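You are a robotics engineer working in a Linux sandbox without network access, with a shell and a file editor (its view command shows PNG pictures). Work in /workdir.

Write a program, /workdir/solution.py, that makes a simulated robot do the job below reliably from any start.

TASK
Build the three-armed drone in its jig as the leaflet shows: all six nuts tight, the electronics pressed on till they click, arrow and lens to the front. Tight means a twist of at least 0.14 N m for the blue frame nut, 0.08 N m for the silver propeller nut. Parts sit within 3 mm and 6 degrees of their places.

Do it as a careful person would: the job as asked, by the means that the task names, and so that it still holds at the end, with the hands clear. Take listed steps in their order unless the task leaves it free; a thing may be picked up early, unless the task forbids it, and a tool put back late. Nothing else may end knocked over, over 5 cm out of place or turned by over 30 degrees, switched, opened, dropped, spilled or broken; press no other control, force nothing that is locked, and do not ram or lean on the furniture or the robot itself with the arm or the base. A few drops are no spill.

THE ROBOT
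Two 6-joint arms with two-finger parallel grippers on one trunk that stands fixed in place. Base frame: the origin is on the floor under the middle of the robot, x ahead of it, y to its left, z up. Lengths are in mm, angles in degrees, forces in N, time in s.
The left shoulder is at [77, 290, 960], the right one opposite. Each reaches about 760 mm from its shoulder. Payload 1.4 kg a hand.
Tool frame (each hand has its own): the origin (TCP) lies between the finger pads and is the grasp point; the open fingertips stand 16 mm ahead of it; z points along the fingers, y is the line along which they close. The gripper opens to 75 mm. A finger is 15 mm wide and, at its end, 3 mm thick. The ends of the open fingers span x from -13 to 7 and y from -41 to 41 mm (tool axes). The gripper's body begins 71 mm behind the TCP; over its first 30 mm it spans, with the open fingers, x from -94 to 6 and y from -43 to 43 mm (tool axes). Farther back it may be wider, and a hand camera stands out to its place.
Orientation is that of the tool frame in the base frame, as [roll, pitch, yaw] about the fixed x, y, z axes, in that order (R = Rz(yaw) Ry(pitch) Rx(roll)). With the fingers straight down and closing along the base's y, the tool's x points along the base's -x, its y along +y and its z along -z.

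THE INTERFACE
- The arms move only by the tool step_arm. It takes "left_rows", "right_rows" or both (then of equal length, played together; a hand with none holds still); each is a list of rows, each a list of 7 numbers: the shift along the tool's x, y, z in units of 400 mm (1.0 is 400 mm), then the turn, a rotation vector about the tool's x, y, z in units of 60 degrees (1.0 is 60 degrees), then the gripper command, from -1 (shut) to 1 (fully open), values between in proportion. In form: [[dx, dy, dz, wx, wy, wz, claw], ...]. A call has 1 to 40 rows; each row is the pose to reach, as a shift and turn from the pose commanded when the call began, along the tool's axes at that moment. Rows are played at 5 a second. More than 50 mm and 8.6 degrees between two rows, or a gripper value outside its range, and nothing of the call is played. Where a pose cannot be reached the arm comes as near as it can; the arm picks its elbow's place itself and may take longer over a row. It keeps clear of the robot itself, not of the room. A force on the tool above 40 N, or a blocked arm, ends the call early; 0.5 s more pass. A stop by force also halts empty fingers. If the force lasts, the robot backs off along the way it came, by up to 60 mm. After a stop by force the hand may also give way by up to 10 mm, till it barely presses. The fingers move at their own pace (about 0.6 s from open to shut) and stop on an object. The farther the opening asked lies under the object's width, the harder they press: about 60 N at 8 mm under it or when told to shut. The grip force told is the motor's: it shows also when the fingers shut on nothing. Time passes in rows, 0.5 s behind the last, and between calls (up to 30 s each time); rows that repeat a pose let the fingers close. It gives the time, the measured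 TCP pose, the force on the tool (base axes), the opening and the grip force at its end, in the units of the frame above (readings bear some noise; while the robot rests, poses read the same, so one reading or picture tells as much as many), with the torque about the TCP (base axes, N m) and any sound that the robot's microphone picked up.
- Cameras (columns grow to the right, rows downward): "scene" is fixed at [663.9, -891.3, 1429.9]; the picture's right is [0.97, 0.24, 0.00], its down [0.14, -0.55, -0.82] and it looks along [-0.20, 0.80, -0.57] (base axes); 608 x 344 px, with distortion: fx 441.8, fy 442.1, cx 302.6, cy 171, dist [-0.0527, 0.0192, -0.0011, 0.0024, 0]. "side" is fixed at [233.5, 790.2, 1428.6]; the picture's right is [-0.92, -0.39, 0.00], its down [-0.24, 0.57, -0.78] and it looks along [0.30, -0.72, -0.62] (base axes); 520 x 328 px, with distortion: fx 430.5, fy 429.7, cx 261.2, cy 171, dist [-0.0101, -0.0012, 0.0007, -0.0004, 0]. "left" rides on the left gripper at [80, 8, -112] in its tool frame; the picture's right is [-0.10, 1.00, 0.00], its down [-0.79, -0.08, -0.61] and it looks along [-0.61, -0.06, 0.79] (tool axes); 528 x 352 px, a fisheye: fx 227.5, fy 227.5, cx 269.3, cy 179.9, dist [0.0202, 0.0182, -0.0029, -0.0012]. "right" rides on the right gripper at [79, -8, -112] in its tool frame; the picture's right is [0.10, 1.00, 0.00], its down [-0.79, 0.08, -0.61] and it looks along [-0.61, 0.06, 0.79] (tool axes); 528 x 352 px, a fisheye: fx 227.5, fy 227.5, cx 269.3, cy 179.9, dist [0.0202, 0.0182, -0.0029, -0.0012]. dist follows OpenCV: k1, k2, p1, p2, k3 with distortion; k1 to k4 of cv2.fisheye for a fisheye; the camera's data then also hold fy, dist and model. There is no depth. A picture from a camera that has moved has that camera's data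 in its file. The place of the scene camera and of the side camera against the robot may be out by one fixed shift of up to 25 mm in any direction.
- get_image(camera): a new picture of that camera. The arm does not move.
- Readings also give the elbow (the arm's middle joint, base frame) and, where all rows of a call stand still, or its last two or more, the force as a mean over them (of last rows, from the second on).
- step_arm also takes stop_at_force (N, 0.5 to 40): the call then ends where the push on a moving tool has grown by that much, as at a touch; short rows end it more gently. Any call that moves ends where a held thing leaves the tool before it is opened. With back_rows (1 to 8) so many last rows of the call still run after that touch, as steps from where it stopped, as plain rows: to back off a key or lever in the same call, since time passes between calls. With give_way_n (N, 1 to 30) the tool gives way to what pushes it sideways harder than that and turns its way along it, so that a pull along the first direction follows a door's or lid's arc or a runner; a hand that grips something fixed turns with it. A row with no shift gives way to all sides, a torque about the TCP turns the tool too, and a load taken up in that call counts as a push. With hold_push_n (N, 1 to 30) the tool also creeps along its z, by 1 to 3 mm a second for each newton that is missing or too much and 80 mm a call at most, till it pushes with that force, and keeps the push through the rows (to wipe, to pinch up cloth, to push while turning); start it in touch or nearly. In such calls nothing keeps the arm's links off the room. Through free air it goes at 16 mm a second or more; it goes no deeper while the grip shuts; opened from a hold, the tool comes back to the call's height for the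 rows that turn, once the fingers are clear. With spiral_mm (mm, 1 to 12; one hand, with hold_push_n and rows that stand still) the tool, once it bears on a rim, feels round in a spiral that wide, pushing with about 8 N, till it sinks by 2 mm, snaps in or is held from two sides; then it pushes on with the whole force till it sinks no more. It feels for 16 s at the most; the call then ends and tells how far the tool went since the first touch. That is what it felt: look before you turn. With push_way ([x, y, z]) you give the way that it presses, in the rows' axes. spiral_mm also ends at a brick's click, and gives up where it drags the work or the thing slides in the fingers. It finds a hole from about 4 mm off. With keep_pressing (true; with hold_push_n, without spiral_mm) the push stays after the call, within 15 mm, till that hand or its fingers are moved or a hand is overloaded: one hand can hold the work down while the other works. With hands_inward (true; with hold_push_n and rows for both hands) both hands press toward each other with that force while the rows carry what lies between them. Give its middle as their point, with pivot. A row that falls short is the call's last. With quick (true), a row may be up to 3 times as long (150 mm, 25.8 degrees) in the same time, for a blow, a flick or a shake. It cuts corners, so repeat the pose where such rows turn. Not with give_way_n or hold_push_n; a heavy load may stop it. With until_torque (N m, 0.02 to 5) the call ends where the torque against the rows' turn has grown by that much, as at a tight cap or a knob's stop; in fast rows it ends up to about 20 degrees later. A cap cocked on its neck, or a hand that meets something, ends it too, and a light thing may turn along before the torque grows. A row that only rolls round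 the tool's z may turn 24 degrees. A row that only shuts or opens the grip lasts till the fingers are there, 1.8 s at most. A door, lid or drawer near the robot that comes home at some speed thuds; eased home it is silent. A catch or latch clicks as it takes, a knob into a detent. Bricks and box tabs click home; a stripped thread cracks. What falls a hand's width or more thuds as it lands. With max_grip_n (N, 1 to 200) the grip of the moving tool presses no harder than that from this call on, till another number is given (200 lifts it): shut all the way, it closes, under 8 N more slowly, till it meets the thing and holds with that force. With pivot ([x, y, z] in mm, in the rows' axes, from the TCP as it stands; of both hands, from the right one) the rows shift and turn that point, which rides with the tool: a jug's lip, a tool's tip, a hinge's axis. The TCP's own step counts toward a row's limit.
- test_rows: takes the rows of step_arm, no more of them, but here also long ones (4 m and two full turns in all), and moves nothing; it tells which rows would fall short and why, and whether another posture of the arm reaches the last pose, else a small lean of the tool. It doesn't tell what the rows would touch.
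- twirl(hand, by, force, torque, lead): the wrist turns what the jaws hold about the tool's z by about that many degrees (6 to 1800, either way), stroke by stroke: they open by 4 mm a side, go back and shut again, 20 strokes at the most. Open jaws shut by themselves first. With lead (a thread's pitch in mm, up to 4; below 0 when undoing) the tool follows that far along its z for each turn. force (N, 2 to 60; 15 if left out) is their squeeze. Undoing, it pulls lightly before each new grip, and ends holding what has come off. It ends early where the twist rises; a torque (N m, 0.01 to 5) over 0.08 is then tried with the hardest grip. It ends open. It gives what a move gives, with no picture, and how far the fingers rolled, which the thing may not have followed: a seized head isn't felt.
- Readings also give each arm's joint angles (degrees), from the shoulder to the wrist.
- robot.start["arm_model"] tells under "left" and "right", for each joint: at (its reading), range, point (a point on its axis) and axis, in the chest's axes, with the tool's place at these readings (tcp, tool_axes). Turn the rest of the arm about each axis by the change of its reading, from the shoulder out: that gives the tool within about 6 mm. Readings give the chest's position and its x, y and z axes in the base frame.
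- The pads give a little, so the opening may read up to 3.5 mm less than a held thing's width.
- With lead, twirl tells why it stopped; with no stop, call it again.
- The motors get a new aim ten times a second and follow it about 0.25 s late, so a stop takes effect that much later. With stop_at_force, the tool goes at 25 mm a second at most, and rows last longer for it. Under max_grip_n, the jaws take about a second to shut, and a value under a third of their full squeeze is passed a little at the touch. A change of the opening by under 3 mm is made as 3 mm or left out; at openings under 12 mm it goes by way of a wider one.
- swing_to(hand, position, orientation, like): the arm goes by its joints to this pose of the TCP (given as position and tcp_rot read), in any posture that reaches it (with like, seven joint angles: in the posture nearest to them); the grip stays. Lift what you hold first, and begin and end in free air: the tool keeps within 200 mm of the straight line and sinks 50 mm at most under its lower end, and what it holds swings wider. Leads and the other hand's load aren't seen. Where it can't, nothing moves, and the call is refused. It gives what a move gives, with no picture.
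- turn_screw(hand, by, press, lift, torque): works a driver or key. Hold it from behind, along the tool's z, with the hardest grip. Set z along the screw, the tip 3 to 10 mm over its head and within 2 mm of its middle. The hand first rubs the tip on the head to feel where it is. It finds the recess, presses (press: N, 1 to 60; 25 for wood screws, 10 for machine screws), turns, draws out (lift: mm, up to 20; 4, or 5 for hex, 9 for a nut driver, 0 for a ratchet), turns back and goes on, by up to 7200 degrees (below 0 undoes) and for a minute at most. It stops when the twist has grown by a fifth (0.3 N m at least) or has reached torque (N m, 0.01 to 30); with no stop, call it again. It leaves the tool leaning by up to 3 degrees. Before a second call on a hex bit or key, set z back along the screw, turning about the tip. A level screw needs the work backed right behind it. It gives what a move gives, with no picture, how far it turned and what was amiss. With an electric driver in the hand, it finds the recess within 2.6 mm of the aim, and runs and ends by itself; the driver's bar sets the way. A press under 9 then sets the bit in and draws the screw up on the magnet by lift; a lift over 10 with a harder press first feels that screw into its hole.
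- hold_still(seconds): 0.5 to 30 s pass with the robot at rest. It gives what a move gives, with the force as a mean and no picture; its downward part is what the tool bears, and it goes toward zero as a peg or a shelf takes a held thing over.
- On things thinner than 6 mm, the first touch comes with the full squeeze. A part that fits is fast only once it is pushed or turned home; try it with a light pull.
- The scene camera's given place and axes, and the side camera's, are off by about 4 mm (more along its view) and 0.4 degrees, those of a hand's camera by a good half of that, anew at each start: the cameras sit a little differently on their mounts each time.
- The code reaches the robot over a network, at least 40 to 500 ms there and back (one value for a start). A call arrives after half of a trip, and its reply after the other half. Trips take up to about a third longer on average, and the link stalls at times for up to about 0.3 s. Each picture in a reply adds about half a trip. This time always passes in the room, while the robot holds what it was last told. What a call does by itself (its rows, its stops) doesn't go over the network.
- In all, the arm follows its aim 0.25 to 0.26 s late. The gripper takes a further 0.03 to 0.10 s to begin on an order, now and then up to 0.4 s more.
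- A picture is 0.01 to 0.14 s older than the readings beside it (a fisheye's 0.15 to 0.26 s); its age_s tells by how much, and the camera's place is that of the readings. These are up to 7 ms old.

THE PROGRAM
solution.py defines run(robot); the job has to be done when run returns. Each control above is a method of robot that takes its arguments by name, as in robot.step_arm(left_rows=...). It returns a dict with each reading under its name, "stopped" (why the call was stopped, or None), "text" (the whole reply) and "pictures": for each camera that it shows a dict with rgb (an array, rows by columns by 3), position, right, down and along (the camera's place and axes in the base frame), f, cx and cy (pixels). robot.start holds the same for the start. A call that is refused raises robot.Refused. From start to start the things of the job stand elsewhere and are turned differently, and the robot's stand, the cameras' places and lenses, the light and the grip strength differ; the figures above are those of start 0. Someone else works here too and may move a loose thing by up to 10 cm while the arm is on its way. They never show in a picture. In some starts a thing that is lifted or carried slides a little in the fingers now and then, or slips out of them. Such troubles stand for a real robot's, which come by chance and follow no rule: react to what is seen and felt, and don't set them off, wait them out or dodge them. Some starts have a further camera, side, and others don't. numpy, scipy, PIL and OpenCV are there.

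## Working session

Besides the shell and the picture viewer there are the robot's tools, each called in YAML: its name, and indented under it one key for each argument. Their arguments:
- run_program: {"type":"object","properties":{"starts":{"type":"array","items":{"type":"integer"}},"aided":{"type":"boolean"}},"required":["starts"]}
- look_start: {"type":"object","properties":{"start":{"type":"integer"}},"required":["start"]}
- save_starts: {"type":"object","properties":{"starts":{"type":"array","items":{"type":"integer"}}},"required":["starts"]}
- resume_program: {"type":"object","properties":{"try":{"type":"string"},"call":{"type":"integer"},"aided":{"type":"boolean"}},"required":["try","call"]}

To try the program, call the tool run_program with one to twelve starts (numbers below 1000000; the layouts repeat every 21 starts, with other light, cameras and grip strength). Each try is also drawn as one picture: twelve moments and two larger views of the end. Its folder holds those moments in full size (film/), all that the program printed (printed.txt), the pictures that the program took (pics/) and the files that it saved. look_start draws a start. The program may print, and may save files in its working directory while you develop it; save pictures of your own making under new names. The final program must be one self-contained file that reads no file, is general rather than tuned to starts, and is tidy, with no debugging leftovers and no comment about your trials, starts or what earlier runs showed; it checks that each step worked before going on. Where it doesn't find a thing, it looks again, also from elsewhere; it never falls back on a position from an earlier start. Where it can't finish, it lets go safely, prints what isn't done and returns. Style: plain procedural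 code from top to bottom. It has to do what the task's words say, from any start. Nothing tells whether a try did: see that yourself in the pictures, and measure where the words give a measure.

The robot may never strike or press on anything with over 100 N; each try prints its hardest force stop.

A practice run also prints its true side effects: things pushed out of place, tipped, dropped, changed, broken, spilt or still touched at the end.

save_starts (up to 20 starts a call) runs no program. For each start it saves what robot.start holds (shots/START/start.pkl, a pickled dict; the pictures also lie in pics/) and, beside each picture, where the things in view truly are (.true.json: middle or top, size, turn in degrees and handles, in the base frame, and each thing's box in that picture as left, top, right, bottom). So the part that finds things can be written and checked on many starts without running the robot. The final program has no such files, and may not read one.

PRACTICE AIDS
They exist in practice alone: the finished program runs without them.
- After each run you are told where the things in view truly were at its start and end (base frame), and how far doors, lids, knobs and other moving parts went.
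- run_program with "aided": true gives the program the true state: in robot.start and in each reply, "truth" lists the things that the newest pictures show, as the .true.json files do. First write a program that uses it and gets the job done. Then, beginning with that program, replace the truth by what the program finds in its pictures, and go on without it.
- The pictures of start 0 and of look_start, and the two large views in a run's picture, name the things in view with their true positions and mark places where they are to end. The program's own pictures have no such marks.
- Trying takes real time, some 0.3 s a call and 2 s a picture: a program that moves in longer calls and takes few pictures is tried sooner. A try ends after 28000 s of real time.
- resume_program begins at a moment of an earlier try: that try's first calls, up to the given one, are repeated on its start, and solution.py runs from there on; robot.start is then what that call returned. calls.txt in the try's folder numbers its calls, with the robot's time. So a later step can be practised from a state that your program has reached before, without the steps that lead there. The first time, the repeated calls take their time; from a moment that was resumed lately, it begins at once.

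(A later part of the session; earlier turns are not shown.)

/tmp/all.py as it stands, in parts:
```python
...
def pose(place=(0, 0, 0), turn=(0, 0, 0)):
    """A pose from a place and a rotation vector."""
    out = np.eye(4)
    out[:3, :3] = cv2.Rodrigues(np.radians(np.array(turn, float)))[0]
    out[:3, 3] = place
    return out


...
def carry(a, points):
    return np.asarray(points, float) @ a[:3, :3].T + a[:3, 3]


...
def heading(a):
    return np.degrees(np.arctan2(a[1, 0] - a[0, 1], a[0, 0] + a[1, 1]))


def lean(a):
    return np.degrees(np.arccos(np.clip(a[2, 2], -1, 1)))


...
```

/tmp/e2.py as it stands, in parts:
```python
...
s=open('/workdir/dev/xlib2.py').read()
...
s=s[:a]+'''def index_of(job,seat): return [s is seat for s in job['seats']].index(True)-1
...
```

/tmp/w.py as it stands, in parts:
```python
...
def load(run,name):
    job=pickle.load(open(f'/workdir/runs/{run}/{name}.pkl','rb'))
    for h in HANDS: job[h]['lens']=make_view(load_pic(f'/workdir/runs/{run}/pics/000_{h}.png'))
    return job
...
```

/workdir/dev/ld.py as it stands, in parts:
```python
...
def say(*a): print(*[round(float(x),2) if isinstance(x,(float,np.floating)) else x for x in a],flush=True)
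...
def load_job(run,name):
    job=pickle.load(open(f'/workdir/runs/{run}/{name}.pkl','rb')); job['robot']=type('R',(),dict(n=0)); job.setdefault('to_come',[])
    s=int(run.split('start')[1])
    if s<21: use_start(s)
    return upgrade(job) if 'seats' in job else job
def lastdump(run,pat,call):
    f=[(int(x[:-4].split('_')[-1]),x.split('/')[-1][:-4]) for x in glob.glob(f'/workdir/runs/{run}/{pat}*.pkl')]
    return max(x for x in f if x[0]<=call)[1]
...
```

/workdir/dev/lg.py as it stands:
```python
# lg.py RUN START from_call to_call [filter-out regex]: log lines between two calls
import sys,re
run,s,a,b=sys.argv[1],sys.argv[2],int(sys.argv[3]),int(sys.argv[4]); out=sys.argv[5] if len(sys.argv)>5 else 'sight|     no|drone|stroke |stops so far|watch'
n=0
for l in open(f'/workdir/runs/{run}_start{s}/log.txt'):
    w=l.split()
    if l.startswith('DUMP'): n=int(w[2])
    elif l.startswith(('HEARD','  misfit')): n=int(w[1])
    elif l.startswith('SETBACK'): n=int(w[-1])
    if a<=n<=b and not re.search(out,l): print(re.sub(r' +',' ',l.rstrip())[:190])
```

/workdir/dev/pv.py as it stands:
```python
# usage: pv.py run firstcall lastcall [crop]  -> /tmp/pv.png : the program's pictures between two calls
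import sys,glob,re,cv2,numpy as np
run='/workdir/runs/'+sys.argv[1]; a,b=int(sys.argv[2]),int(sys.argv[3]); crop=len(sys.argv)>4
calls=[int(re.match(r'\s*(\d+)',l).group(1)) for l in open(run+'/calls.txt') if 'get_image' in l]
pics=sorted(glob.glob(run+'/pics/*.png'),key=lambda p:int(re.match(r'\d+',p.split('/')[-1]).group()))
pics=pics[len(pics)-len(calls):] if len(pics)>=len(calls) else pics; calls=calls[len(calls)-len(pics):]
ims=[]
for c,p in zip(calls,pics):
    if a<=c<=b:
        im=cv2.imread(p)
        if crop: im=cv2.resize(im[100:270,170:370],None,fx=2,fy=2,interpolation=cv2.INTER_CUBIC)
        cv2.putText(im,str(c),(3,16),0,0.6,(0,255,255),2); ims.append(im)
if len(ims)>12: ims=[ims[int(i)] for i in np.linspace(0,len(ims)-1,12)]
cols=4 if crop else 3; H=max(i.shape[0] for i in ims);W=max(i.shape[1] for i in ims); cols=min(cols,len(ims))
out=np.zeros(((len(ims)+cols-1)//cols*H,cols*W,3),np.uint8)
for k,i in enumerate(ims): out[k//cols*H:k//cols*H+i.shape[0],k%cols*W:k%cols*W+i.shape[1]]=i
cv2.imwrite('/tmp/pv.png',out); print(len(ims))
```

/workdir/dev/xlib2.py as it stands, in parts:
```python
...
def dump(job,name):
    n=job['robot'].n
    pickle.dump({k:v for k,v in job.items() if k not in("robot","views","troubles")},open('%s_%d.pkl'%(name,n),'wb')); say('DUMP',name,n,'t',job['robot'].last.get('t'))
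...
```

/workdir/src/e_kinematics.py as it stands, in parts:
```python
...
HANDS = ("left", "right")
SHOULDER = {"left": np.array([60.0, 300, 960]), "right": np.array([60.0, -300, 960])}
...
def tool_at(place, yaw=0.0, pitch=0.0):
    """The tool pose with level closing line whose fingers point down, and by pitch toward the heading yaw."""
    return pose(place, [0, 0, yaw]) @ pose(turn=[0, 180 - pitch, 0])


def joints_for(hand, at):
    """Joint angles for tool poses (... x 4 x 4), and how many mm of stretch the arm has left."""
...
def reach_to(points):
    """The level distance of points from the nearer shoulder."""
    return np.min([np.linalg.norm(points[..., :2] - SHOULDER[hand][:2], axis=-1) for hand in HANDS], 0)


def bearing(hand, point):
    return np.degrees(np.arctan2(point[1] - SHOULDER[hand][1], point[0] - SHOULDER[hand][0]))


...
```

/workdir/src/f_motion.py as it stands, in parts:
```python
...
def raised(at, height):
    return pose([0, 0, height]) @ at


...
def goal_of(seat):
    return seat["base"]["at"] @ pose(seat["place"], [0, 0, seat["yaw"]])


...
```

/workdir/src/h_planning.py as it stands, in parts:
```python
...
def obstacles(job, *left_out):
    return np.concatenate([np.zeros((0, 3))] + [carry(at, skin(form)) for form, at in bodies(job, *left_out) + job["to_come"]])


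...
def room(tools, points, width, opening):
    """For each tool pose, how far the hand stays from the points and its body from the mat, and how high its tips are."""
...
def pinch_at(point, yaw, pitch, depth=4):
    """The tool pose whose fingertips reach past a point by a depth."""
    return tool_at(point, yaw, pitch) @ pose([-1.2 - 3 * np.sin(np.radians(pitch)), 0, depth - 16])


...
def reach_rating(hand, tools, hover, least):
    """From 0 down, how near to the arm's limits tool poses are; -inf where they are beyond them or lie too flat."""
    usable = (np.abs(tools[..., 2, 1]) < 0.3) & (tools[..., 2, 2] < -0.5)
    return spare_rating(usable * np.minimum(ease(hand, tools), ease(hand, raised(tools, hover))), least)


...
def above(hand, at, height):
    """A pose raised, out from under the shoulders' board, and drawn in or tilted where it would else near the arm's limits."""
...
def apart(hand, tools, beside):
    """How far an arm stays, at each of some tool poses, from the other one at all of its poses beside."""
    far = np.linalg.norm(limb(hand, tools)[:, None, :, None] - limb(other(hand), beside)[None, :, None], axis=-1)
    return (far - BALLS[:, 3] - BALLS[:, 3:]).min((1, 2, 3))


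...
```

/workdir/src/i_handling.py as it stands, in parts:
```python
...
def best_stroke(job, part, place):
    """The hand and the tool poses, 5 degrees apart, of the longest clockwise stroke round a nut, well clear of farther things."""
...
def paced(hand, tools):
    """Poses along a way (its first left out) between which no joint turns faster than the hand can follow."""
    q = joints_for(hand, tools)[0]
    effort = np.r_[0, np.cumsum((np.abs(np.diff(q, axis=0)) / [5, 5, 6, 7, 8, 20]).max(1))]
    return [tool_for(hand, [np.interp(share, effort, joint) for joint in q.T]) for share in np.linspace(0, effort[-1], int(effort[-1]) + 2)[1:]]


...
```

```bash
cd /workdir; sed -i '$d' /tmp/blk.py; cat >> /tmp/blk.py <<'E'
pickle.dump(rows,open('/tmp/blk.pkl','wb'))
print('blocked, smallest'); 
for r in sorted([r for r in rows if r[0]],key=lambda r:r[1])[:16]: say(*r)
print('free, largest')
for r in sorted([r for r in rows if not r[0]],key=lambda r:r[1])[-22:]: say(*r)
print('free, largest wrist')
for r in sorted([r for r in rows if not r[0]],key=lambda r:np.abs(r[-1][3:]).max())[-12:]: say(*r)
E
python /tmp/blk.py
```

```text
blocked, smallest
True 110.78 051_start22 receiver right 14 False 47 18.66 [0.   5.45 3.39 9.32 4.42 0.06]
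True 118.2 046_start10 GPS left 14 True 42 19.38 [0.   5.84 3.65 9.76 2.69 0.21]
True 120.07 046_start10 receiver left 17 False 38 19.47 [ 0.    6.74  3.98  8.22 -4.89 -0.22]
True 121.43 051_start81 TOP right 11 False 53 19.46 [ 0.    4.99  3.28 11.19 -0.07 -0.04]
True 121.61 051_start81 TOP right 11 False 54 19.54 [ 0.    5.    3.29 11.25 -0.11 -0.05]
True 121.7 051_start81 TOP right 11 False 53 19.52 [ 0.    5.    3.29 11.23 -0.06 -0.05]
True 123.47 046_start27 receiver right 17 False 40 20.52 [0.   6.6  4.01 9.44 4.47 0.05]
True 123.68 046_start27 receiver right 17 False 40 20.54 [-0.    6.61  4.01  9.43  4.66  0.09]
True 128.9 046_start38 GPS left 14 False 56 22.48 [-0.    5.44  3.67 13.17 -3.12 -0.04]
True 140.57 046_start7 GPS right 17 True 52 24.35 [ 0.    6.74  4.33 12.54  5.77 -0.09]
True 141.58 046_start27 TOP left 23 False 29 24.92 [ 0.    8.61  5.42 10.89  0.77  0.3 ]
True 142.14 046_start27 TOP left 23 False 29 25.07 [ 0.    8.6   5.43 11.03  0.82  0.32]
True 143.52 051_start34 GPS left 17 True 39 23.85 [ 0.    7.14  4.5  12.2   0.4  -0.04]
True 145.84 046_start15 TOP left 23 False 28 24.83 [ 0.    8.77  5.36 10.7   0.44  0.09]
True 146.2 046_start7 TOP left 32 False 18 24.13 [ 0.   11.39  6.53  6.21  0.57  0.16]
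True 146.42 046_start15 TOP left 23 False 28 24.86 [-0.    8.77  5.35 10.74  0.48  0.09]
free, largest
False 110.41 046_start12 TOP left 20 True 25 19.1 [-0.    7.05  4.41  7.64 -0.3  -0.02]
False 110.62 046_start27 TOP left 32 False 9 14.58 [ 0.   10.19  5.5  -1.17  1.31  0.27]
False 114.34 046_start15 GPS left 17 True 29 18.87 [-0.    6.7   4.03  8.14 -0.09  0.1 ]
False 114.34 046_start38 TOP left 17 True 31 19.64 [-0.    6.64  4.14  8.86  0.09 -0.01]
False 114.46 046_start38 TOP left 17 True 31 19.4 [ 0.    6.49  4.05  8.86 -0.01 -0.03]
False 115.53 046_start15 TOP right 32 False 10 16.03 [ 0.   10.36  5.66 -0.02  0.97  0.24]
False 115.65 051_start34 receiver left 17 True 34 18.73 [ 0.    6.76  3.96  7.65 -3.68 -0.03]
False 115.68 046_start11 GPS left 17 True 30 19.2 [0.   6.68 4.06 8.44 1.1  0.16]
False 117.86 046_start12 TOP left 32 False 15 19.56 [-0.    9.79  5.95  3.82 -0.23 -0.05]
False 121.92 051_start30 battery left 17 True 52 22.69 [ 0.    5.75  3.87 12.11 -6.09  0.27]
False 123.47 051_start23 GPS left 17 True 42 21.58 [-0.    6.34  4.13 10.72 -4.14 -0.02]
False 127.15 051_start30 GPS left 17 True 35 21.47 [ 0.    6.79  4.27 10.4   0.95  0.06]
False 127.47 046_start12 TOP left 32 False 15 20.35 [-0.   10.46  6.07  3.82 -0.09 -0.02]
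False 127.91 046_start27 TOP left 32 False 19 23.42 [0.   9.81 6.43 7.15 1.23 0.35]
False 137.54 046_start10 controller right 32 False 18 22.51 [-0.   10.39  6.08  6.01  0.54 -0.13]
False 137.59 046_start7 TOP left 32 False 18 23.01 [ 0.   10.49  6.25  6.27  0.65  0.18]
False 142.95 046_start7 receiver left 23 True 33 25.16 [-0.    7.93  5.06 11.95 -3.18  0.07]
False 147.53 046_start7 TOP left 32 False 18 24.18 [-0.   11.1   6.43  6.64  0.72  0.19]
False 148.22 046_start27 TOP left 32 False 19 24.55 [ 0.   11.05  6.46  7.01  1.18  0.34]
False 148.23 046_start27 TOP left 32 False 19 24.56 [ 0.   11.06  6.47  7.01  1.25  0.36]
False 155.24 046_start15 TOP right 32 False 20 26.24 [ 0.   11.19  6.63  8.4   1.09  0.27]
False 171.03 046_start12 TOP left 32 False 25 30.43 [-0.   11.3   7.03 12.1  -0.17  0.03]
free, largest wrist
False 59.04 051_start81 TOP left 32 False 2 2.48 [ 0.    7.17  4.02 -8.87 -0.86 -0.23]
False 104.53 046_start11 antenna left 17 True 45 19.5 [-0.    5.56  3.78  9.03 -6.52  0.04]
False 90.87 051_start33 antenna left 14 True 51 17.8 [ 0.    4.27  3.22  9.35 -5.31  0.28]
False 107.59 051_start22 GPS left 14 True 46 18.91 [ 0.    5.21  3.47  9.84 -3.84 -0.01]
False 104.35 051_start26 antenna left 17 True 48 20.27 [ 0.    5.16  3.78 10.26 -6.54  0.  ]
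False 127.15 051_start30 GPS left 17 True 35 21.47 [ 0.    6.79  4.27 10.4   0.95  0.06]
False 89.71 046_start7 antenna left 14 True 56 18.16 [ 0.    3.92  3.   10.46 -5.43 -0.07]
False 123.47 051_start23 GPS left 17 True 42 21.58 [-0.    6.34  4.13 10.72 -4.14 -0.02]
False 107.68 046_start12 antenna left 17 True 48 21.03 [-0.    5.2   3.91 10.87 -6.07  0.32]
False 142.95 046_start7 receiver left 23 True 33 25.16 [-0.    7.93  5.06 11.95 -3.18  0.07]
False 171.03 046_start12 TOP left 32 False 25 30.43 [-0.   11.3   7.03 12.1  -0.17  0.03]
False 121.92 051_start30 battery left 17 True 52 22.69 [ 0.    5.75  3.87 12.11 -6.09  0.27]
```

```bash
cd /workdir; cat > /tmp/h81.py <<'E'
exec(open('/workdir/dev/ld.py').read())
job=load_job('051_start81',lastdump('051_start81','seat10_',99999))
say(job['jig'][:3,3],heading(job['jig']))
seat=job['seats'][10]; part=seat['part']; say(seat['kind'])
top=carry(part["at"], [0, 0, 20.8])
points, motors = obstacles(job), [carry(s["part"]["at"], [82, 0, 18]) for s in job["seats"] if s["kind"] == "arm"]
hand='right'
say([ (m,reach_to(m), np.linalg.norm((m-SHOULDER[hand])[:2])) for m in motors])
for yaw in (0,-30,30,-60,60,90):
  for pitch in (0,10,20):
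    beside=tool_at(top, bearing('left', top) + yaw, pitch) @ pose([-1 - 6 * np.tanh(pitch / 8), 0, -15])
    tools = np.array([pinch_at(motor, bearing(hand, motor) + y, p) for motor in motors for y in range(-105, 106, 15) for p in (*range(-10, 51, 10), 54, 58)])
    free = np.minimum(apart(hand, tools, beside[None]), apart(hand, raised(tools, 40), beside[None]))
    rr=reach_rating(hand, tools, 15, 8); ok=np.isfinite(rr)
    rm=np.array([room(np.array([above(hand, tools[k], height) for height in (0, 15, 30)]), points, 27, 40)[0].min() for k in np.flatnonzero(ok)])
    say(yaw,pitch,reach_rating('left',beside,30,8),ok.sum(),free[ok].max(),(rm>1.5).sum(),free[ok][rm>1.5].max())
E
python /tmp/h81.py
```

```text
[424.26 320.45 743.  ] 45.6
camera
[(array([336.31, 409.7 , 791.82]), np.float64(297.2925100027096), np.float64(761.590306186951)), (array([516.76, 234.02, 791.71]), np.float64(461.49976643118447), np.float64(702.7157257326805)), (array([525.84, 424.63, 792.06]), np.float64(482.22735716199804), np.float64(861.4497269155828))]
0 0 0.0 4 -28.18 4 -28.18
0 10 0.0 4 -18.71 4 -18.71
0 20 0.0 4 -3.7 4 -3.7
-30 0 0.0 4 -35.68 4 -35.68
-30 10 0.0 4 -23.56 4 -23.56
-30 20 0.0 4 -5.53 4 -5.53
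30 0 0.0 4 -8.69 4 -8.69
30 10 0.0 4 -5.53 4 -5.53
30 20 0.0 4 1.49 4 1.49
-60 0 0.0 4 -26.87 4 -26.87
-60 10 0.0 4 -17.85 4 -17.85
-60 20 0.0 4 -3.37 4 -3.37
60 0 0.0 4 14.45 4 14.45
60 10 0.0 4 10.93 4 10.93
60 20 0.0 4 8.41 4 8.41
90 0 0.0 4 26.97 4 26.97
90 10 0.0 4 25.97 4 25.97
90 20 -0.7697230589249978 4 15.11 4 15.11
```

```bash
cd /workdir; python - <<'E'
exec(open('/workdir/dev/ld.py').read())
SS=pickle.load(open('/workdir/dev/SS.pkl','rb'))
for s in range(20):
    j=SS[s][0]; m=[carry(j,p) for p in ([0,126,0],[0,-126,0],[146,0,0],[-76,0,0])]
    say(s,j[:2,3].round(),round(heading(j)),{h:[round(np.linalg.norm((p-SHOULDER[h])[:2])) for p in m] for h in HANDS})
E
python dev/lg.py 051 30 329 579 'sight|held |drone \[|depth|watch|     no|stroke |back|so far' | cut -c1-170 | head -100
```

```text
0 [474.  24.] 0 {'left': [441, 577, 625, 436], 'right': [612, 459, 647, 468]}
1 [474.  25.] 0 {'left': [441, 576, 625, 436], 'right': [613, 459, 647, 469]}
2 [474.  24.] 0 {'left': [441, 577, 625, 436], 'right': [612, 459, 647, 469]}
DUMP seat6 329 t 723.3
PLAN frame nut right 1.23 True (0, 0, 28, 5.5) [540.21 -25.39]
take frame nut right (0, 0, 28, 5.5) 0.8 [-1.54 1.23 1.69 0.24 -0.54 1.59] [379.72 117.05 743.69]
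 TRUTH blue frame nut [-96.72 140.48 5. ] [18.0, 18.0, 12.0] 117.3 {'tilt': 0, 'foot_top_z': [742.0, 754.0]}
 miss [-1.16 -0.07 -0.81] 0.74 None 1.05
 miss [-2.48 -0.77 1.12] 0.75 -0.75 1.14
 miss [-0.23 -0.39 1.2 ] 0.79 -0.56 1.12
 width 15.8 [-0.37 -0.37 -1.17 0.05 0.52 -0.26]
DUMP held6 340 t 742.1
 misfit 343 [ -0.77 -2.99 -14.14 -0.61 0.54 0. ] F [-0.6 -0.3 -1. ] lag [0.13 2.35 5.15] at [64.94 2.09 62.08]
 misfit 345 [ 0.6 1.09 -9.53 0.33 -0.42 -0. ] F [-1.5 -1.6 -0.8] lag [-0.6 1.03 3.5 ] at [63.57 -1.79 57.44]
 misfit 347 [ 0.3 -6.46 -4.22 -0.36 0.65 0. ] F [-0.1 1.3 -0.3] lag [1.93 3.51 7.03] at [63.85 5.77 52.18]
 TIP 2.08
 TRUTH blue frame nut [63.99 6.32 58. ] [18.0, 18.0, 12.0] 143.3 {'tilt': 0, 'foot_top_z': [795.0, 807.0]}
 misfit 349 [-4.7 -3.77 -5.5 -0.79 0.89 0. ] F [ 0.7 -0.2 4.1] lag [ 4.44 4.76 11.9 ] at [68.82 3.03 53.48]
 WIGGLE
 misfit 352 [-5.92 -4.02 -5.3 -1.68 2.19 -0. ] F [-1.4 0. 0.5] lag [1.39 0.9 5.59] at [69.72 3.39 53.34]
 TRUTH blue frame nut [70. 4.35 57. ] [18.0, 18.0, 12.0] 143.3 {'tilt': 2, 'foot_top_z': [794.0, 807.0]}
 misfit 354 [-4.55 -4.09 -5.27 -0.61 0.83 0. ] F [-0.3 0.1 1.8] lag [ 4.47 4.87 11.86] at [68.44 3.33 53.3 ]
 WIGGLE
 misfit 357 [-5.65 -4.1 -5.39 -1.67 1.91 0. ] F [-0.9 -0.5 0.8] lag [1.19 1.09 5.09] at [69.5 3.36 53.43]
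 TRUTH blue frame nut [69. 4.34 57. ] [18.0, 18.0, 12.0] 143.3 {'tilt': 2, 'foot_top_z': [794.0, 807.0]}
 misfit 359 [-4.7 -3.91 -5.7 -0.9 1.15 0. ] F [-0.5 -0.3 1.7] lag [ 4.34 4.84 12.39] at [68.59 3.15 53.7 ]
 WIGGLE
 misfit 362 [-5.48 -3.82 -5.3 -1.99 2.66 0. ] F [0. 0.4 2.2] lag [0.99 1.19 5.29] at [69.35 3.04 53.41]
 TRUTH blue frame nut [69. 3.34 57. ] [18.0, 18.0, 12.0] 143.3 {'tilt': 3, 'foot_top_z': [794.0, 807.0]}
 slid [ 1.53 0.04 1.06 -0.03 0.24 0.02] 0.79
 misfit 365 [ 1.25 -0.38 -11.72 -0.41 0.1 0. ] F [0.4 0.5 0.4] lag [0.16 0.51 4.28] at [62.85 -0.46 59.68]
 misfit 367 [ 0.17 -6.07 -3.74 -0.2 0.14 -0. ] F [0.1 0.1 2.6] lag [2.04 2.54 6.98] at [63.94 5.4 51.77]
 TIP 2.56
 TRUTH blue frame nut [64.99 6.32 57. ] [18.0, 18.0, 12.0] 143.3 {'tilt': 0, 'foot_top_z': [794.0, 806.0]}
 misfit 369 [-3.03 -5.92 -6.35 -0.83 0.93 0. ] F [0.4 1.6 1.7] lag [ 2.84 5.79 12.86] at [67.07 5.16 54.25]
 WIGGLE
 misfit 372 [-3.67 -5.67 -6.36 -2.05 2.02 0. ] F [ 0.1 -0.2 0.8] lag [0.99 1.59 5.79] at [67.54 4.89 54.36]
 TRUTH blue frame nut [67.99 6.34 57. ] [18.0, 18.0, 12.0] 144.3 {'tilt': 3, 'foot_top_z': [794.0, 807.0]}
 misfit 374 [-3.87 -5.46 -6.25 -0.79 0.92 0. ] F [-0.5 -0.1 2.2] lag [ 3.69 5.61 13.01] at [67.78 4.73 54.19]
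 WIGGLE
 misfit 377 [-4.71 -5.06 -6.22 -2.13 2.2 -0. ] F [1.7 1.4 1.7] lag [2.09 1.19 5.99] at [68.53 4.19 54.34]
 TRUTH blue frame nut [68.99 5.34 57. ] [18.0, 18.0, 12.0] 143.3 {'tilt': 3, 'foot_top_z': [794.0, 807.0]}
 misfit 379 [-3.42 -4.57 -6.09 -0.54 0.78 0. ] F [-0.1 0.3 3.1] lag [ 3.2 4.68 12.74] at [67.4 3.75 54.12]
 WIGGLE
 misfit 382 [-4.83 -4.22 -6.06 -1.6 1.53 0. ] F [ 0.4 -0.6 0.5] lag [1.29 1.29 5.29] at [68.72 3.37 54.07]
 TRUTH blue frame nut [69. 4.34 57. ] [18.0, 18.0, 12.0] 143.3 {'tilt': 2, 'foot_top_z': [794.0, 807.0]}
SETBACK the frame nut does not go onto its seat 382
 put down [ 0.25 0.79 2.58 0.12 -0.04 -0.03] [-0.1 -1.7 4.6]
 found frame nut 0.92 0.98 [381.17 116.06 742.06] 0.84 0.48
PLAN frame nut right 1.24 True (0, 0, 28, 5.5) [540.28 -26.31]
take frame nut right (0, 0, 28, 5.5) 0.79 [-1.63 1.03 1.77 0.17 -0.24 1.57] [379.54 117.09 743.83]
 TRUTH blue frame nut [-96.72 140.48 5. ] [18.0, 18.0, 12.0] 116.3 {'tilt': 0, 'foot_top_z': [742.0, 754.0]}
 miss [-2.89 1.28 0.27] 0.76 None 1.04
 miss [0.22 1.05 1.02] 0.83 -0.25 0.94
 width 15.8 [-0.72 1.04 -0.77 -0.29 0.14 -0.44]
DUMP held6 400 t 883.5
 misfit 403 [ 1. 0.04 -12.07 -0.08 -0.17 0. ] F [-0.7 0.5 0.7] lag [-1.27 0.17 3.66] at [63.2 -0.82 59.94]
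 misfit 405 [-0.51 -6.14 -6.15 -0.28 0.81 0. ] F [-0.3 1.1 1.1] lag [1.66 2.4 7.86] at [64.69 5.54 53.97]
 TIP 0.15
 TRUTH blue frame nut [64.99 6.32 59. ] [18.0, 18.0, 12.0] 142.3 {'tilt': 1, 'foot_top_z': [796.0, 808.0]}
 misfit 407 [-3.79 -3.97 -6.54 -0.51 1.07 0. ] F [-2.7 0.7 1.4] lag [ 2.16 4.03 12.01] at [67.8 3.45 54.37]
 WIGGLE
 misfit 410 [-5.38 -4.04 -3.69 -1.58 2.41 0.01] F [-0.6 -0.6 1.1] lag [0.79 1.39 4.79] at [69.24 3.46 51.59]
 TRUTH blue frame nut [69. 4.34 57. ] [18.0, 18.0, 12.0] 143.3 {'tilt': 2, 'foot_top_z': [794.0, 807.0]}
 misfit 412 [-3.74 -4.22 -6.57 -0.49 1.09 0. ] F [-0.6 0.3 0.1] lag [ 2.19 3.89 12.29] at [67.55 3.57 54.45]
 WIGGLE
 misfit 415 [-6.66 -5.09 -3.43 -1.97 2.7 0. ] F [-2.6 -1.5 0.9] lag [1.69 1.99 4.59] at [70.39 4.51 51.44]
 TRUTH blue frame nut [69.99 5.35 58. ] [18.0, 18.0, 12.0] 143.3 {'tilt': 3, 'foot_top_z': [794.0, 807.0]}
 misfit 417 [-4.98 -4.07 -3.9 -0.81 1.12 -0. ] F [-1.9 -1.3 0.8] lag [2.91 4.44 9.29] at [68.73 3.52 51.84]
 WIGGLE
 misfit 420 [-5.68 -4.06 -3.84 -1.53 2.87 0.01] F [0.3 0.5 0.7] lag [0.99 1.2 5.09] at [69.45 3.47 51.77]
 TRUTH blue frame nut [69. 4.34 57. ] [18.0, 18.0, 12.0] 143.3 {'tilt': 3, 'foot_top_z': [794.0, 807.0]}
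 misfit 423 [ 1.34 -1.27 -11.2 -0.23 -0.11 0. ] F [ 0.3 0. -1. ] lag [-0.42 1.04 3.14] at [62.6 0.66 59.09]
 misfit 425 [ 0.65 -0.87 -11.56 0.15 -0.3 -0. ] F [-1.3 -0.7 1. ] lag [-1.12 1.82 3.92] at [63.35 0.23 59.53]
 misfit 427 [-0.9 -4.73 -6.29 -0.27 0.49 0. ] F [-2.9 -0.6 1.8] lag [2.09 2.33 8.03] at [64.94 4.13 54.32]
 TIP 0.01
 TRUTH blue frame nut [64.99 5.32 60. ] [18.0, 18.0, 12.0] 143.3 {'tilt': 1, 'foot_top_z': [797.0, 809.0]}
 misfit 429 [-5.68 -2.41 -3.22 -0.33 1.04 0. ] F [0.6 0.4 2. ] lag [3.96 3.56 9.08] at [69.64 1.63 51.26]
 WIGGLE
 misfit 432 [-6.75 -2.91 -3.41 -1.32 2.76 0. ] F [0.4 0.5 2.9] lag [1.59 1. 5.49] at [70.62 2.2 51.52]
 TRUTH blue frame nut [70. 3.35 57. ] [18.0, 18.0, 12.0] 143.3 {'tilt': 3, 'foot_top_z': [794.0, 807.0]}
 misfit 434 [-4.74 -4.01 -3.8 -0.85 1.14 0. ] F [1. 1.1 0.4] lag [3.64 4.8 9.86] at [68.57 3.32 51.83]
 WIGGLE
 misfit 437 [-5.73 -3.71 -3.63 -1.89 2.51 0. ] F [-0.2 -0.2 0.3] lag [1.19 1.19 5.39] at [69.54 3.01 51.57]
 TRUTH blue frame nut [69. 3.34 58. ] [18.0, 18.0, 12.0] 143.3 {'tilt': 3, 'foot_top_z': [794.0, 807.0]}
 misfit 439 [-4.9 -3.39 -5.51 -0.75 0.99 -0. ] F [0.3 0.1 1. ] lag [ 3.45 4.35 11.42] at [68.66 2.73 53.54]
 WIGGLE
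 misfit 442 [-6.15 -3.68 -3.25 -1.69 2.33 -0. ] F [-0.5 0.3 0.1] lag [1.39 1.49 5.59] at [69.87 3.01 51.36]
 TRUTH blue frame nut [70. 3.35 57. ] [18.0, 18.0, 12.0] 143.3 {'tilt': 3, 'foot_top_z': [794.0, 807.0]}
SETBACK the frame nut does not go onto its seat 442
 put down [ 0.52 0.87 -0.77 0.34 -0.04 0.35] [-1.9 -0.5 2.7]
 found frame nut 0.93 0.95 [381.01 117.38 742. ] 0.88 0.3
PLAN frame nut right 1.24 True (0, 0, 28, 5.5) [540.18 -26.22]
take frame nut right (0, 0, 28, 5.5) 0.8 [-2.02 0.8 2.13 0.36 -0.6 0.45] [378.99 118.18 744.13]
 TRUTH blue frame nut [-97.72 141.47 5. ] [18.0, 18.0, 12.0] 117.3 {'tilt': 0, 'foot_top_z': [742.0, 754.0]}
 miss [-2.78 -0.16 -1.67] 0.77 None 1.06
 miss [-0.65 0.72 1.05] 0.77 0.02 1.06
 width 15.8 [ 0.05 0.75 -1.22 0.14 0.21 -0.13]
DUMP held6 460 t 1024.1
 misfit 463 [ 0.73 -0.88 -11.7 -0.06 -0.41 0. ] F [-0.5 0.4 1.6] lag [-0.64 1.12 3.36] at [63.53 0.29 59.61]
 misfit 465 [-1.4 -6.44 -4.84 -0.57 1.09 0. ] F [0.1 0.3 0.8] lag [2.4 3.15 6.37] at [65.46 5.8 52.84]
 TIP 1.46
 TRUTH blue frame nut [64.99 6.32 59. ] [18.0, 18.0, 12.0] 144.3 {'tilt': 1, 'foot_top_z': [796.0, 808.0]}Traceback (most recent call last):
  File "<stdin>", line 4, in <module>
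KeyError: 3
```

```bash
cd /workdir; python dev/lg.py 051 30 1160 1330 'sight|held |drone \[|depth|watch|     no|so far' | cut -c1-190 | head -75
```

```text
 WIGGLE
 misfit 1162 [-1.42 -0.58 -0.74 0.08 0.75 -0. ] F [0.1 0.1 0.3] lag [1.61 0.2 5.88] at [147.75 -3.01 70.17]
 TRUTH silver propeller nut [145.04 -4.26 80. ] [16.0, 16.0, 19.0] -89.7 {'tilt': 0, 'foot_top_z': [813.0, 832.0]}
DUMP rest18 1164 t 2437.0
stroke right 85 50.0
ADRIFT right [ 3.99 1.45 12.16 0.24 -1.5 -0.13]
 then [ 3.89 1.45 10.96 0.27 -1.44 -0.16]
 at nut [-1.93 -0.26 3.61 -0.32 -0.26 -0.13] [ 0.39 0.21 -2. ]
 back [ 1.52 -0.11 3.06] [ 0.39 0.21 -2. ]
 stroke 80 16 w 14.5 T [-0.11 -0.04 0. ] F [-1.6 -1.8 0. ] [ 1.98 -1.6 3.62 -0.19 -0.18 -0.07] 0
 back [ 2.06 -0.05 3.76] [ 1. 0.16 -0.78]
 stroke 160 16 w 14.9 T [ 0.05 -0.06 0.06] F [-3.3 -1.6 -0.4] [-2.44 -0.49 -4.8 -0.15 1.51 0.41] 0
 back [1.63 0.26 5.56] [1.82 0.14 0.73]
 stroke 160 2 w 0.0 T [ 0.02 -0.02 -0.03] F [ 0.2 0.5 -0.1] [14.4 12.41 30.77 3.55 -5.05 -0.87] 2
SETBACK the fingers lost the propeller nut 1178
CHECK propeller nut 0.17 [ 0.02 -0.42 0.43 -0.1 -0.38 0. ]
 TRUTH silver propeller nut [145.04 -4.26 79. ] [16.0, 16.0, 19.0] 91.3 {'tilt': 0, 'foot_top_z': [813.0, 832.0]}
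CHECK propeller nut 0.49 [-0.75 -0.08 0.48 0.15 0.55 -0. ]
 TRUTH silver propeller nut [145.04 -4.26 79. ] [16.0, 16.0, 19.0] 91.3 {'tilt': 0, 'foot_top_z': [813.0, 832.0]}
CHECK propeller 0.78 [-0.14 0.28 -0.76 0.08 0.46 -0. ]
 TRUTH orange propeller [145.04 -3.26 61. ] [101.0, 14.0, 8.0] 160.3 {'tilt': 0, 'foot_top_z': [800.0, 808.0]}
DUMP rest18 1184 t 2473.2
stroke right 85 50.0
 at nut [-1.14 0.74 3.7 -0.35 -0.19 -0.22] [-0.33 -0.83 -2. ]
 back [ 0.4 0.14 -0.78] [-0.33 -0.83 -2. ]
 stroke 170 2 w 14.5 T [ 0. -0.07 0.09] F [-2.7 0.2 1.6] [ 3.78 4.56 10.39 1.45 -1.87 0.95] 2
 stroke 180 4 w 14.5 T [ 0.01 -0.15 -0.01] F [-2.4 -0.4 2.6] [ 0.1 2.57 4.58 0.72 -0.56 0.98] 1
 stroke 190 6 w 14.5 T [-0.03 -0.07 0.06] F [-1.1 -0.9 3.6] [ 0.52 2.07 4.51 0.5 -0.46 1.04] 0
 stroke 240 16 w 14.5 T [-0.03 -0.09 0.02] F [-3.9 -2.9 1.2] [ 0.61 -0.5 3.52 -0.02 -0.09 0.23] 0
 back [2.69 0.6 3.57] [-0.17 -0.78 -2.31]
 stroke 320 16 w 14.9 T [0.03 0.01 0.03] F [ 0.1 -1.2 0.2] [-0.41 0.34 1.61 0.25 0.34 0.68] 0
 back [3.41 0.45 6.54] [ 0.91 -0.54 -0.88]
 stroke 320 1 w 0.0 T [0. 0. 0.01] F [-1.5 -0.5 -0.3] [ 6.79 11.19 14.29 2.49 -2.6 6.55] 2
SETBACK the fingers lost the propeller nut 1200
CHECK propeller nut 0.57 [-0.52 0.07 -0.09 0.09 0.72 -0. ]
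 TRUTH silver propeller nut [145.04 -4.26 79. ] [16.0, 16.0, 19.0] -76.7 {'tilt': 0, 'foot_top_z': [812.0, 831.0]}
CHECK propeller 0.62 [ 0.17 -0.05 -0.18 0.97 -0.16 -0. ]
 TRUTH orange propeller [145.04 -4.26 61. ] [101.0, 14.0, 8.0] -173.7 {'tilt': 0, 'foot_top_z': [800.0, 808.0]}
DUMP rest18 1206 t 2513.8
stroke right 85 50.0
 at nut [ 1.21 1.01 6.7 0.05 -0.71 -0.02] [-1.23 -1.18 -2. ]
 back [2.37 1.31 1.27] [-1.23 -1.18 -2. ]
 stroke 330 2 w 14.9 T [ 0.04 -0.11 0. ] F [-1.3 -0.4 0.1] [-1.39 0.19 -0.94 0.34 -0.37 0.76] 3
 stroke 340 4 w 14.9 T [ 0. -0.09 0.07] F [ 0.9 -0.3 0.6] [-2.87 -0.05 -3.78 -0.05 0.52 0.93] 2
 stroke 350 6 w 14.9 T [ 0. -0.09 0.04] F [1.1 0.3 1.9] [-2.53 -0.55 -3.51 -0.25 0.85 0.82] 1
 stroke 360 8 w 14.9 T [-0.01 -0.04 0.07] F [ 0.4 0.3 -0.1] [-3.17 -0.03 -3.77 -0.2 0.72 0.59] 0
 stroke 400 16 w 15.2 T [0.08 0.13 0.06] F [1.2 0.6 1.8] [-3.01 0.23 -4.2 -0.1 0.94 0.38] 0
 back [1.87 0.29 1.02] [-0.28 -0.65 -1.49]
 stroke 480 16 w 15.2 T [-0.02 0.01 0. ] F [1. 1.9 0.8] [-0.46 -2.18 -1.6 0.02 0.51 0.09] 0
 back [1.1 0.61 1.59] [ 0.47 -0.54 -1.08]
 stroke 560 16 w 14.9 T [-0.02 -0.02 0.02] F [-1.5 -1.9 -0.5] [-0.07 0.32 2.06 -0.21 0.15 0.41] 0
 back [1.19 0.2 1.27] [ 0.91 -0.29 -0.45]
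 stroke 640 16 w 14.9 T [0.03 0.02 0.02] F [1.5 1.4 1.4] [-2.09 -0.71 -1.3 -0.08 1.13 0.49] 0
 back [-1.19 -1.67 -3.29] [ 1.38 -0.21 0.06]
 stroke 720 16 w 14.5 T [-0.03 0. 0.01] F [-0.5 -0.8 1.3] [ 3.79 -0.75 8.95 -0.05 -0.7 0.36] 0
 back [0.41 0.21 0.33] [ 0.91 -0.88 -1.26]
 stroke 800 16 w 15.2 T [0. 0. 0.08] F [-3.8 -1.5 -0.4] [-2.86 0.43 -3.51 0.01 1.3 0.77] 0
 back [1.78 0.82 1.94] [ 1.07 -0.8 -1.13]
 stroke 880 16 w 15.2 T [0.02 0.01 0.05] F [-1.9 -2.6 -0.1] [-3.97 -0.74 -5.32 -0.1 1.83 0.77] 0
 back [-0.5 0.22 2.74] [ 1.78 -0.47 -0.35]
 stroke 960 16 w 14.9 T [0.02 0.02 0.06] F [-0.4 0.6 0. ] [-2.3 -0.41 -2.17 -0.11 1.03 0.68] 0
 back [ 0.32 -0.4 -1.74] [ 1.58 -0.38 0.74]
 stroke 1040 16 w 14.9 T [ 0. -0.04 0.03] F [-3.2 -1.7 -0.4] [-1.19 -1.44 -1.2 -0.15 1.14 0.51] 0
 back [1.23 1.01 3.68] [ 1.71 -0.54 0.04]
 stroke 1040 1 w 0.0 T [-0.01 0. 0.04] F [-1.2 -0.5 -0.3] [10.18 12.92 22.74 3.28 -4.42 -0.9 ] 2
SETBACK the fingers lost the propeller nut 1237
CHECK propeller nut 0.2 [-0.75 -0.33 -0.23 0.15 0.92 -0. ]
 TRUTH silver propeller nut [145.04 -4.26 77. ] [16.0, 16.0, 19.0] -84.7 {'tilt': 0, 'foot_top_z': [811.0, 830.0]}
CHECK propeller nut 0.55 [-0.59 -0.48 -0.4 0.21 0.57 -0. ]
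 TRUTH silver propeller nut [145.04 -4.26 77. ] [16.0, 16.0, 19.0] -84.7 {'tilt': 0, 'foot_top_z': [811.0, 830.0]}
CHECK propeller 0.75 [ 0.37 0.55 -0.69 0.72 0.47 -0. ]
 TRUTH orange propeller [144.04 -3.27 61. ] [101.0, 14.0, 8.0] -172.7 {'tilt': 0, 'foot_top_z': [800.0, 808.0]}
DUMP rest18 1243 t 2607.5
stroke right 85 50.0
 at nut [-0.46 1.05 4.79 -0. -0.21 -0.19] [-0.3 -0.39 -2. ]
```

```bash
cd /workdir; cat > /tmp/s30.py <<'E'
exec(open('/workdir/dev/ld.py').read())
for run,pat,k in (('051_start30','rest18_',19),('051_start33','rest18_',19),('051_start30','rest6_',7),('051_start30','rest17_',18)):
    job=load_job(run,lastdump(run,pat,99999)); seat=job['seats'][k]; place=goal_of(seat)[:3,3]
    hand,stroke=best_stroke(job,seat['part'],place); say(run,pat,hand,place,len(stroke),lean(stroke[0]@pose(turn=[0,180,0])),len(paced(hand,stroke)))
    q,s=joints_for(hand,stroke); print(np.c_[q,s][::2].round(1))
E
python /tmp/s30.py; grep -A1 -B1 "left the tool" runs/051_start30/log.txt | cut -c1-250 | head -20
```

```text
051_start30 rest18_ right [622.12 -29.86 807.62] 17 50.0 11
[[ 18.4  62.6  54.9  23.5 124.2 -34.8  33. ]
 [ 19.9  57.9  65.   13.1 116.6 -24.8  50.7]
 [ 21.7  55.2  71.1   6.3 108.2 -16.   63.3]
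 [ 23.6  53.6  74.6   2.5  99.2  -7.8  70.9]
 [ 25.7  53.1  75.7   1.2  90.    0.   73.5]
 [ 27.7  53.6  74.6   2.5  80.8   7.8  70.9]
 [ 29.7  55.2  71.1   6.3  71.8  16.   63.3]
 [ 31.4  57.9  65.   13.1  63.4  24.8  50.7]
 [ 32.9  62.6  54.9  23.5  55.8  34.8  33. ]]
051_start33 rest18_ left [620.29  22.13 807.48] 19 50.0 13
[[-34.2  66.7  46.2  31.3 127.6 -40.3  20.5]
 [-32.9  60.5  59.6  18.2 120.5 -29.7  40.7]
 [-31.3  56.8  67.6   9.6 112.5 -20.3  55.9]
 [-29.4  54.7  72.4   4.4 103.7 -11.8  66. ]
 [-27.4  53.6  74.6   1.9  94.6  -3.9  71.1]
 [-25.3  53.6  74.6   1.9  85.4   3.9  71.1]
 [-23.3  54.7  72.4   4.4  76.3  11.8  66. ]
 [-21.5  56.8  67.6   9.6  67.5  20.3  55.9]
 [-19.9  60.5  59.6  18.2  59.5  29.7  40.7]
 [-18.5  66.7  46.2  31.3  52.4  40.3  20.5]]
051_start30 rest6_ right [539.88 -25.7  785.52] 14 25.0 4
[[ 27.6  60.8  52.9  45.9 104.8 -34.5  29.8]
 [ 28.1  59.   56.7  41.7 100.9 -24.4  35.8]
 [ 28.8  57.8  59.1  39.   96.7 -14.6  39.9]
 [ 29.4  57.2  60.3  37.6  92.3  -4.8  41.9]
 [ 30.1  57.2  60.3  37.6  87.7   4.8  41.9]
 [ 30.7  57.8  59.1  39.   83.3  14.6  39.9]
 [ 31.4  59.   56.7  41.7  79.1  24.4  35.8]]
051_start30 rest17_ right [ 475.45 -150.94  808.2 ] 39 0.0 10
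[[ 25.4  43.6  79.7  56.8  90.  -89.3  83. ]
 [ 25.3  45.3  76.6  58.1  90.  -79.4  75.7]
 [ 25.1  47.   73.5  59.5  90.  -69.7  68.5]
 [ 24.7  48.7  70.4  60.9  90.  -60.1  61.8]
 [ 24.1  50.3  67.5  62.2  90.  -50.6  55.7]
 [ 23.5  51.8  64.8  63.4  90.  -41.3  50.4]
 [ 22.7  53.   62.5  64.5  90.  -32.   46. ]
 [ 21.9  54.   60.6  65.3  90.  -22.8  42.6]
 [ 21.1  54.7  59.3  65.9  90.  -13.7  40.3]
 [ 20.2  55.1  58.7  66.3  90.   -4.5  39.1]
 [ 19.3  55.1  58.7  66.3  90.    4.5  39.1]
 [ 18.4  54.7  59.3  65.9  90.   13.7  40.3]
 [ 17.5  54.   60.6  65.3  90.   22.8  42.6]
 [ 16.7  53.   62.5  64.5  90.   32.   46. ]
 [ 16.   51.8  64.8  63.4  90.   41.3  50.4]
 [ 15.3  50.3  67.5  62.2  90.   50.6  55.7]
 [ 14.8  48.7  70.4  60.9  90.   60.1  61.8]
 [ 14.4  47.   73.5  59.5  90.   69.7  68.5]
 [ 14.2  45.3  76.6  58.1  90.   79.4  75.7]
 [ 14.1  43.6  79.7  56.8  90.   89.3  83. ]]
  back [1.63 0.26 5.56] [1.82 0.14 0.73]
HEARD 1176 2468.4 ['stops so far: 1', 'stopped in row 4 (right hand): the held thing left the tool; the commanded pose is now the measured one']
HEARD 1177 2469.1 ['stops so far: 1']
--
  back [3.41 0.45 6.54] [ 0.91 -0.54 -0.88]
HEARD 1198 2508.3 ['stops so far: 1', 'stopped in row 1 (right hand): the held thing left the tool; the commanded pose is now the measured one']
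HEARD 1199 2509.0 ['stops so far: 1']
--
  back [1.23 1.01 3.68] [ 1.71 -0.54  0.04]
HEARD 1235 2602.1 ['stops so far: 1', 'stopped in row 3 (right hand): the held thing left the tool; the commanded pose is now the measured one']
HEARD 1236 2602.9 ['stops so far: 1']
--
  back [-0.61 -0.51 -3.28] [ 1.24 -1.33 -0.5 ]
HEARD 1289 2721.9 ['stops so far: 1', 'stopped in row 1 (right hand): the held thing left the tool; the commanded pose is now the measured one']
HEARD 1290 2722.7 ['stops so far: 1']
```

```bash
cd /workdir; python dev/lg.py 051 50 374 470 'sight|held |drone \[|depth|watch|     no|so far: .*]$' | cut -c1-190 | head -50; python dev/pv.py 051_start50 374 398;  python - <<'E'
import cv2
i=cv2.imread('/tmp/pv.png'); cv2.imwrite('/tmp/pv.png',cv2.resize(i,None,fx=0.8,fy=0.8,interpolation=cv2.INTER_AREA))
E
```

```text
DUMP seat6 374 t 820.0
PLAN frame nut left -8.77 False (0, 225, 48, 5.5) [377.69 164.85]
take frame nut left (0, 225, 48, 5.5) 0.77 [-2. 0.19 1.13 -0.39 0.95 0.37] [178.92 110.97 743.17]
 TRUTH blue frame nut [-118.51 175.42 5. ] [18.0, 18.0, 12.0] -88.82 {'tilt': 0, 'foot_top_z': [742.0, 754.0]}
HEARD 377 832.5 ["left hand out of reach, approached as far as the arm can: row 4 (row 4: the arm would meet the robot's body; short by 4.0 mm and 0.0 degrees)"]
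 miss [-10.09 0.24 -13.85] 0.65 None 1.5
HEARD 380 834.6 ["left hand out of reach, approached as far as the arm can: row 1 (row 1: the arm would meet the robot's body; short by 5.0 mm and 0.0 degrees)"]
 miss [-10.16 0.15 -13.87] 0.67 None 1.52
HEARD 383 836.6 ["left hand out of reach, approached as far as the arm can: row 1 (row 1: the arm would meet the robot's body; short by 9.0 mm and 0.0 degrees)"]
 miss [-10.33 0.37 -13.72] 0.69 None 1.5
HEARD 386 838.7 ["left hand out of reach, approached as far as the arm can: row 1 (row 1: the arm would meet the robot's body; short by 9.0 mm and 0.0 degrees)"]
 miss [-10.27 0.48 -13.51] 0.63 None 1.54
HEARD 389 840.8 ["left hand out of reach, approached as far as the arm can: row 1 (row 1: the arm would meet the robot's body; short by 8.0 mm and 0.0 degrees)"]
 miss [-10.24 0.56 -13.32] 0.71 None 1.65
HEARD 392 842.8 ["left hand out of reach, approached as far as the arm can: row 1 (row 1: the arm would meet the robot's body; short by 10.0 mm and 0.0 degrees)"]
 miss [-10.41 0.33 -12.88] 0.71 None 1.64
HEARD 395 844.9 ["left hand out of reach, approached as far as the arm can: row 1 (row 1: the arm would meet the robot's body; short by 9.0 mm and 0.0 degrees)"]
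 miss [-10.31 0.51 -12.81] 0.73 None 1.89
SETBACK the fingers do not get round the frame nut 397
 found frame nut 0.96 0.85 [180.89 111.26 742.09] 3.93 0.23
PLAN frame nut left -11.34 False (0, 225, 50, 5.5) [377.69 164.85]
take frame nut left (0, 225, 50, 5.5) 0.76 [-1.87 -0.74 0.98 -0.64 0.43 -1.48] [179.02 110.52 743.07]
 TRUTH blue frame nut [-118.51 175.42 5. ] [18.0, 18.0, 12.0] -88.82 {'tilt': 0, 'foot_top_z': [742.0, 754.0]}
 miss [-10.65 -0.7 -15.57] 0.64 None 1.57
 miss [-11.39 0.24 -14.81] 0.71 None 1.7
 miss [-11.14 0.29 -14.51] 0.68 None 1.7
 miss [-12.32 0.64 -13.16] 0.65 None 1.44
 miss [-12.14 1.04 -12.01] 0.69 None 1.79
 miss [-11.9 1.04 -11.96] 0.65 None 1.65
 miss [-12.12 1.13 -11.91] 0.64 None 1.92
SETBACK the fingers do not get round the frame nut 427
 found frame nut 0.97 0.76 [180.23 110.91 742.06] -4.82 0.25
PLAN frame nut right -14.51 False (0, 135, 50, 5.5) [306.4 -18.77]
take frame nut right (0, 135, 50, 5.5) 0.8 [0.43 0.18 0.57 0.16 0.18 0.43] [180.67 111.09 742.63]
 TRUTH blue frame nut [-118.51 175.42 5. ] [18.0, 18.0, 12.0] -88.82 {'tilt': 0, 'foot_top_z': [742.0, 754.0]}
 miss [ -6.97 -2.25 -10.79] 0.62 None 1.43
 miss [ -7.16 -1.82 -10.32] 0.58 None 1.62
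 miss [-6.5 -1.63 -9.74] 0.61 None 1.5
 miss [-6.76 -1.25 -9.7 ] 0.67 None 1.7
 miss [-6.38 -1.78 -9.63] 0.58 None 1.83
 miss [-6.55 -1.53 -9.67] 0.59 None 1.81
 miss [-6.52 -1.63 -9.66] 0.57 None 1.77
SETBACK the fingers do not get round the frame nut 458
 found frame nut 0.97 0.82 [180.82 111.34 742.07] -1.86 0.31
PLAN frame nut right -17.28 False (0, 135, 50, 5.5) [306.4 -18.77]
take frame nut right (0, 135, 50, 5.5) 0.77 [ 0.65 -0.47 0.64 0.05 0.24 -0.79] [181.47 110.87 742.71]
 TRUTH blue frame nut [-118.51 175.42 5. ] [18.0, 18.0, 12.0] -88.82 {'tilt': 0, 'foot_top_z': [742.0, 754.0]}
 miss [ -7.74 -1.76 -12.16] 0.62 None 1.48
8
```

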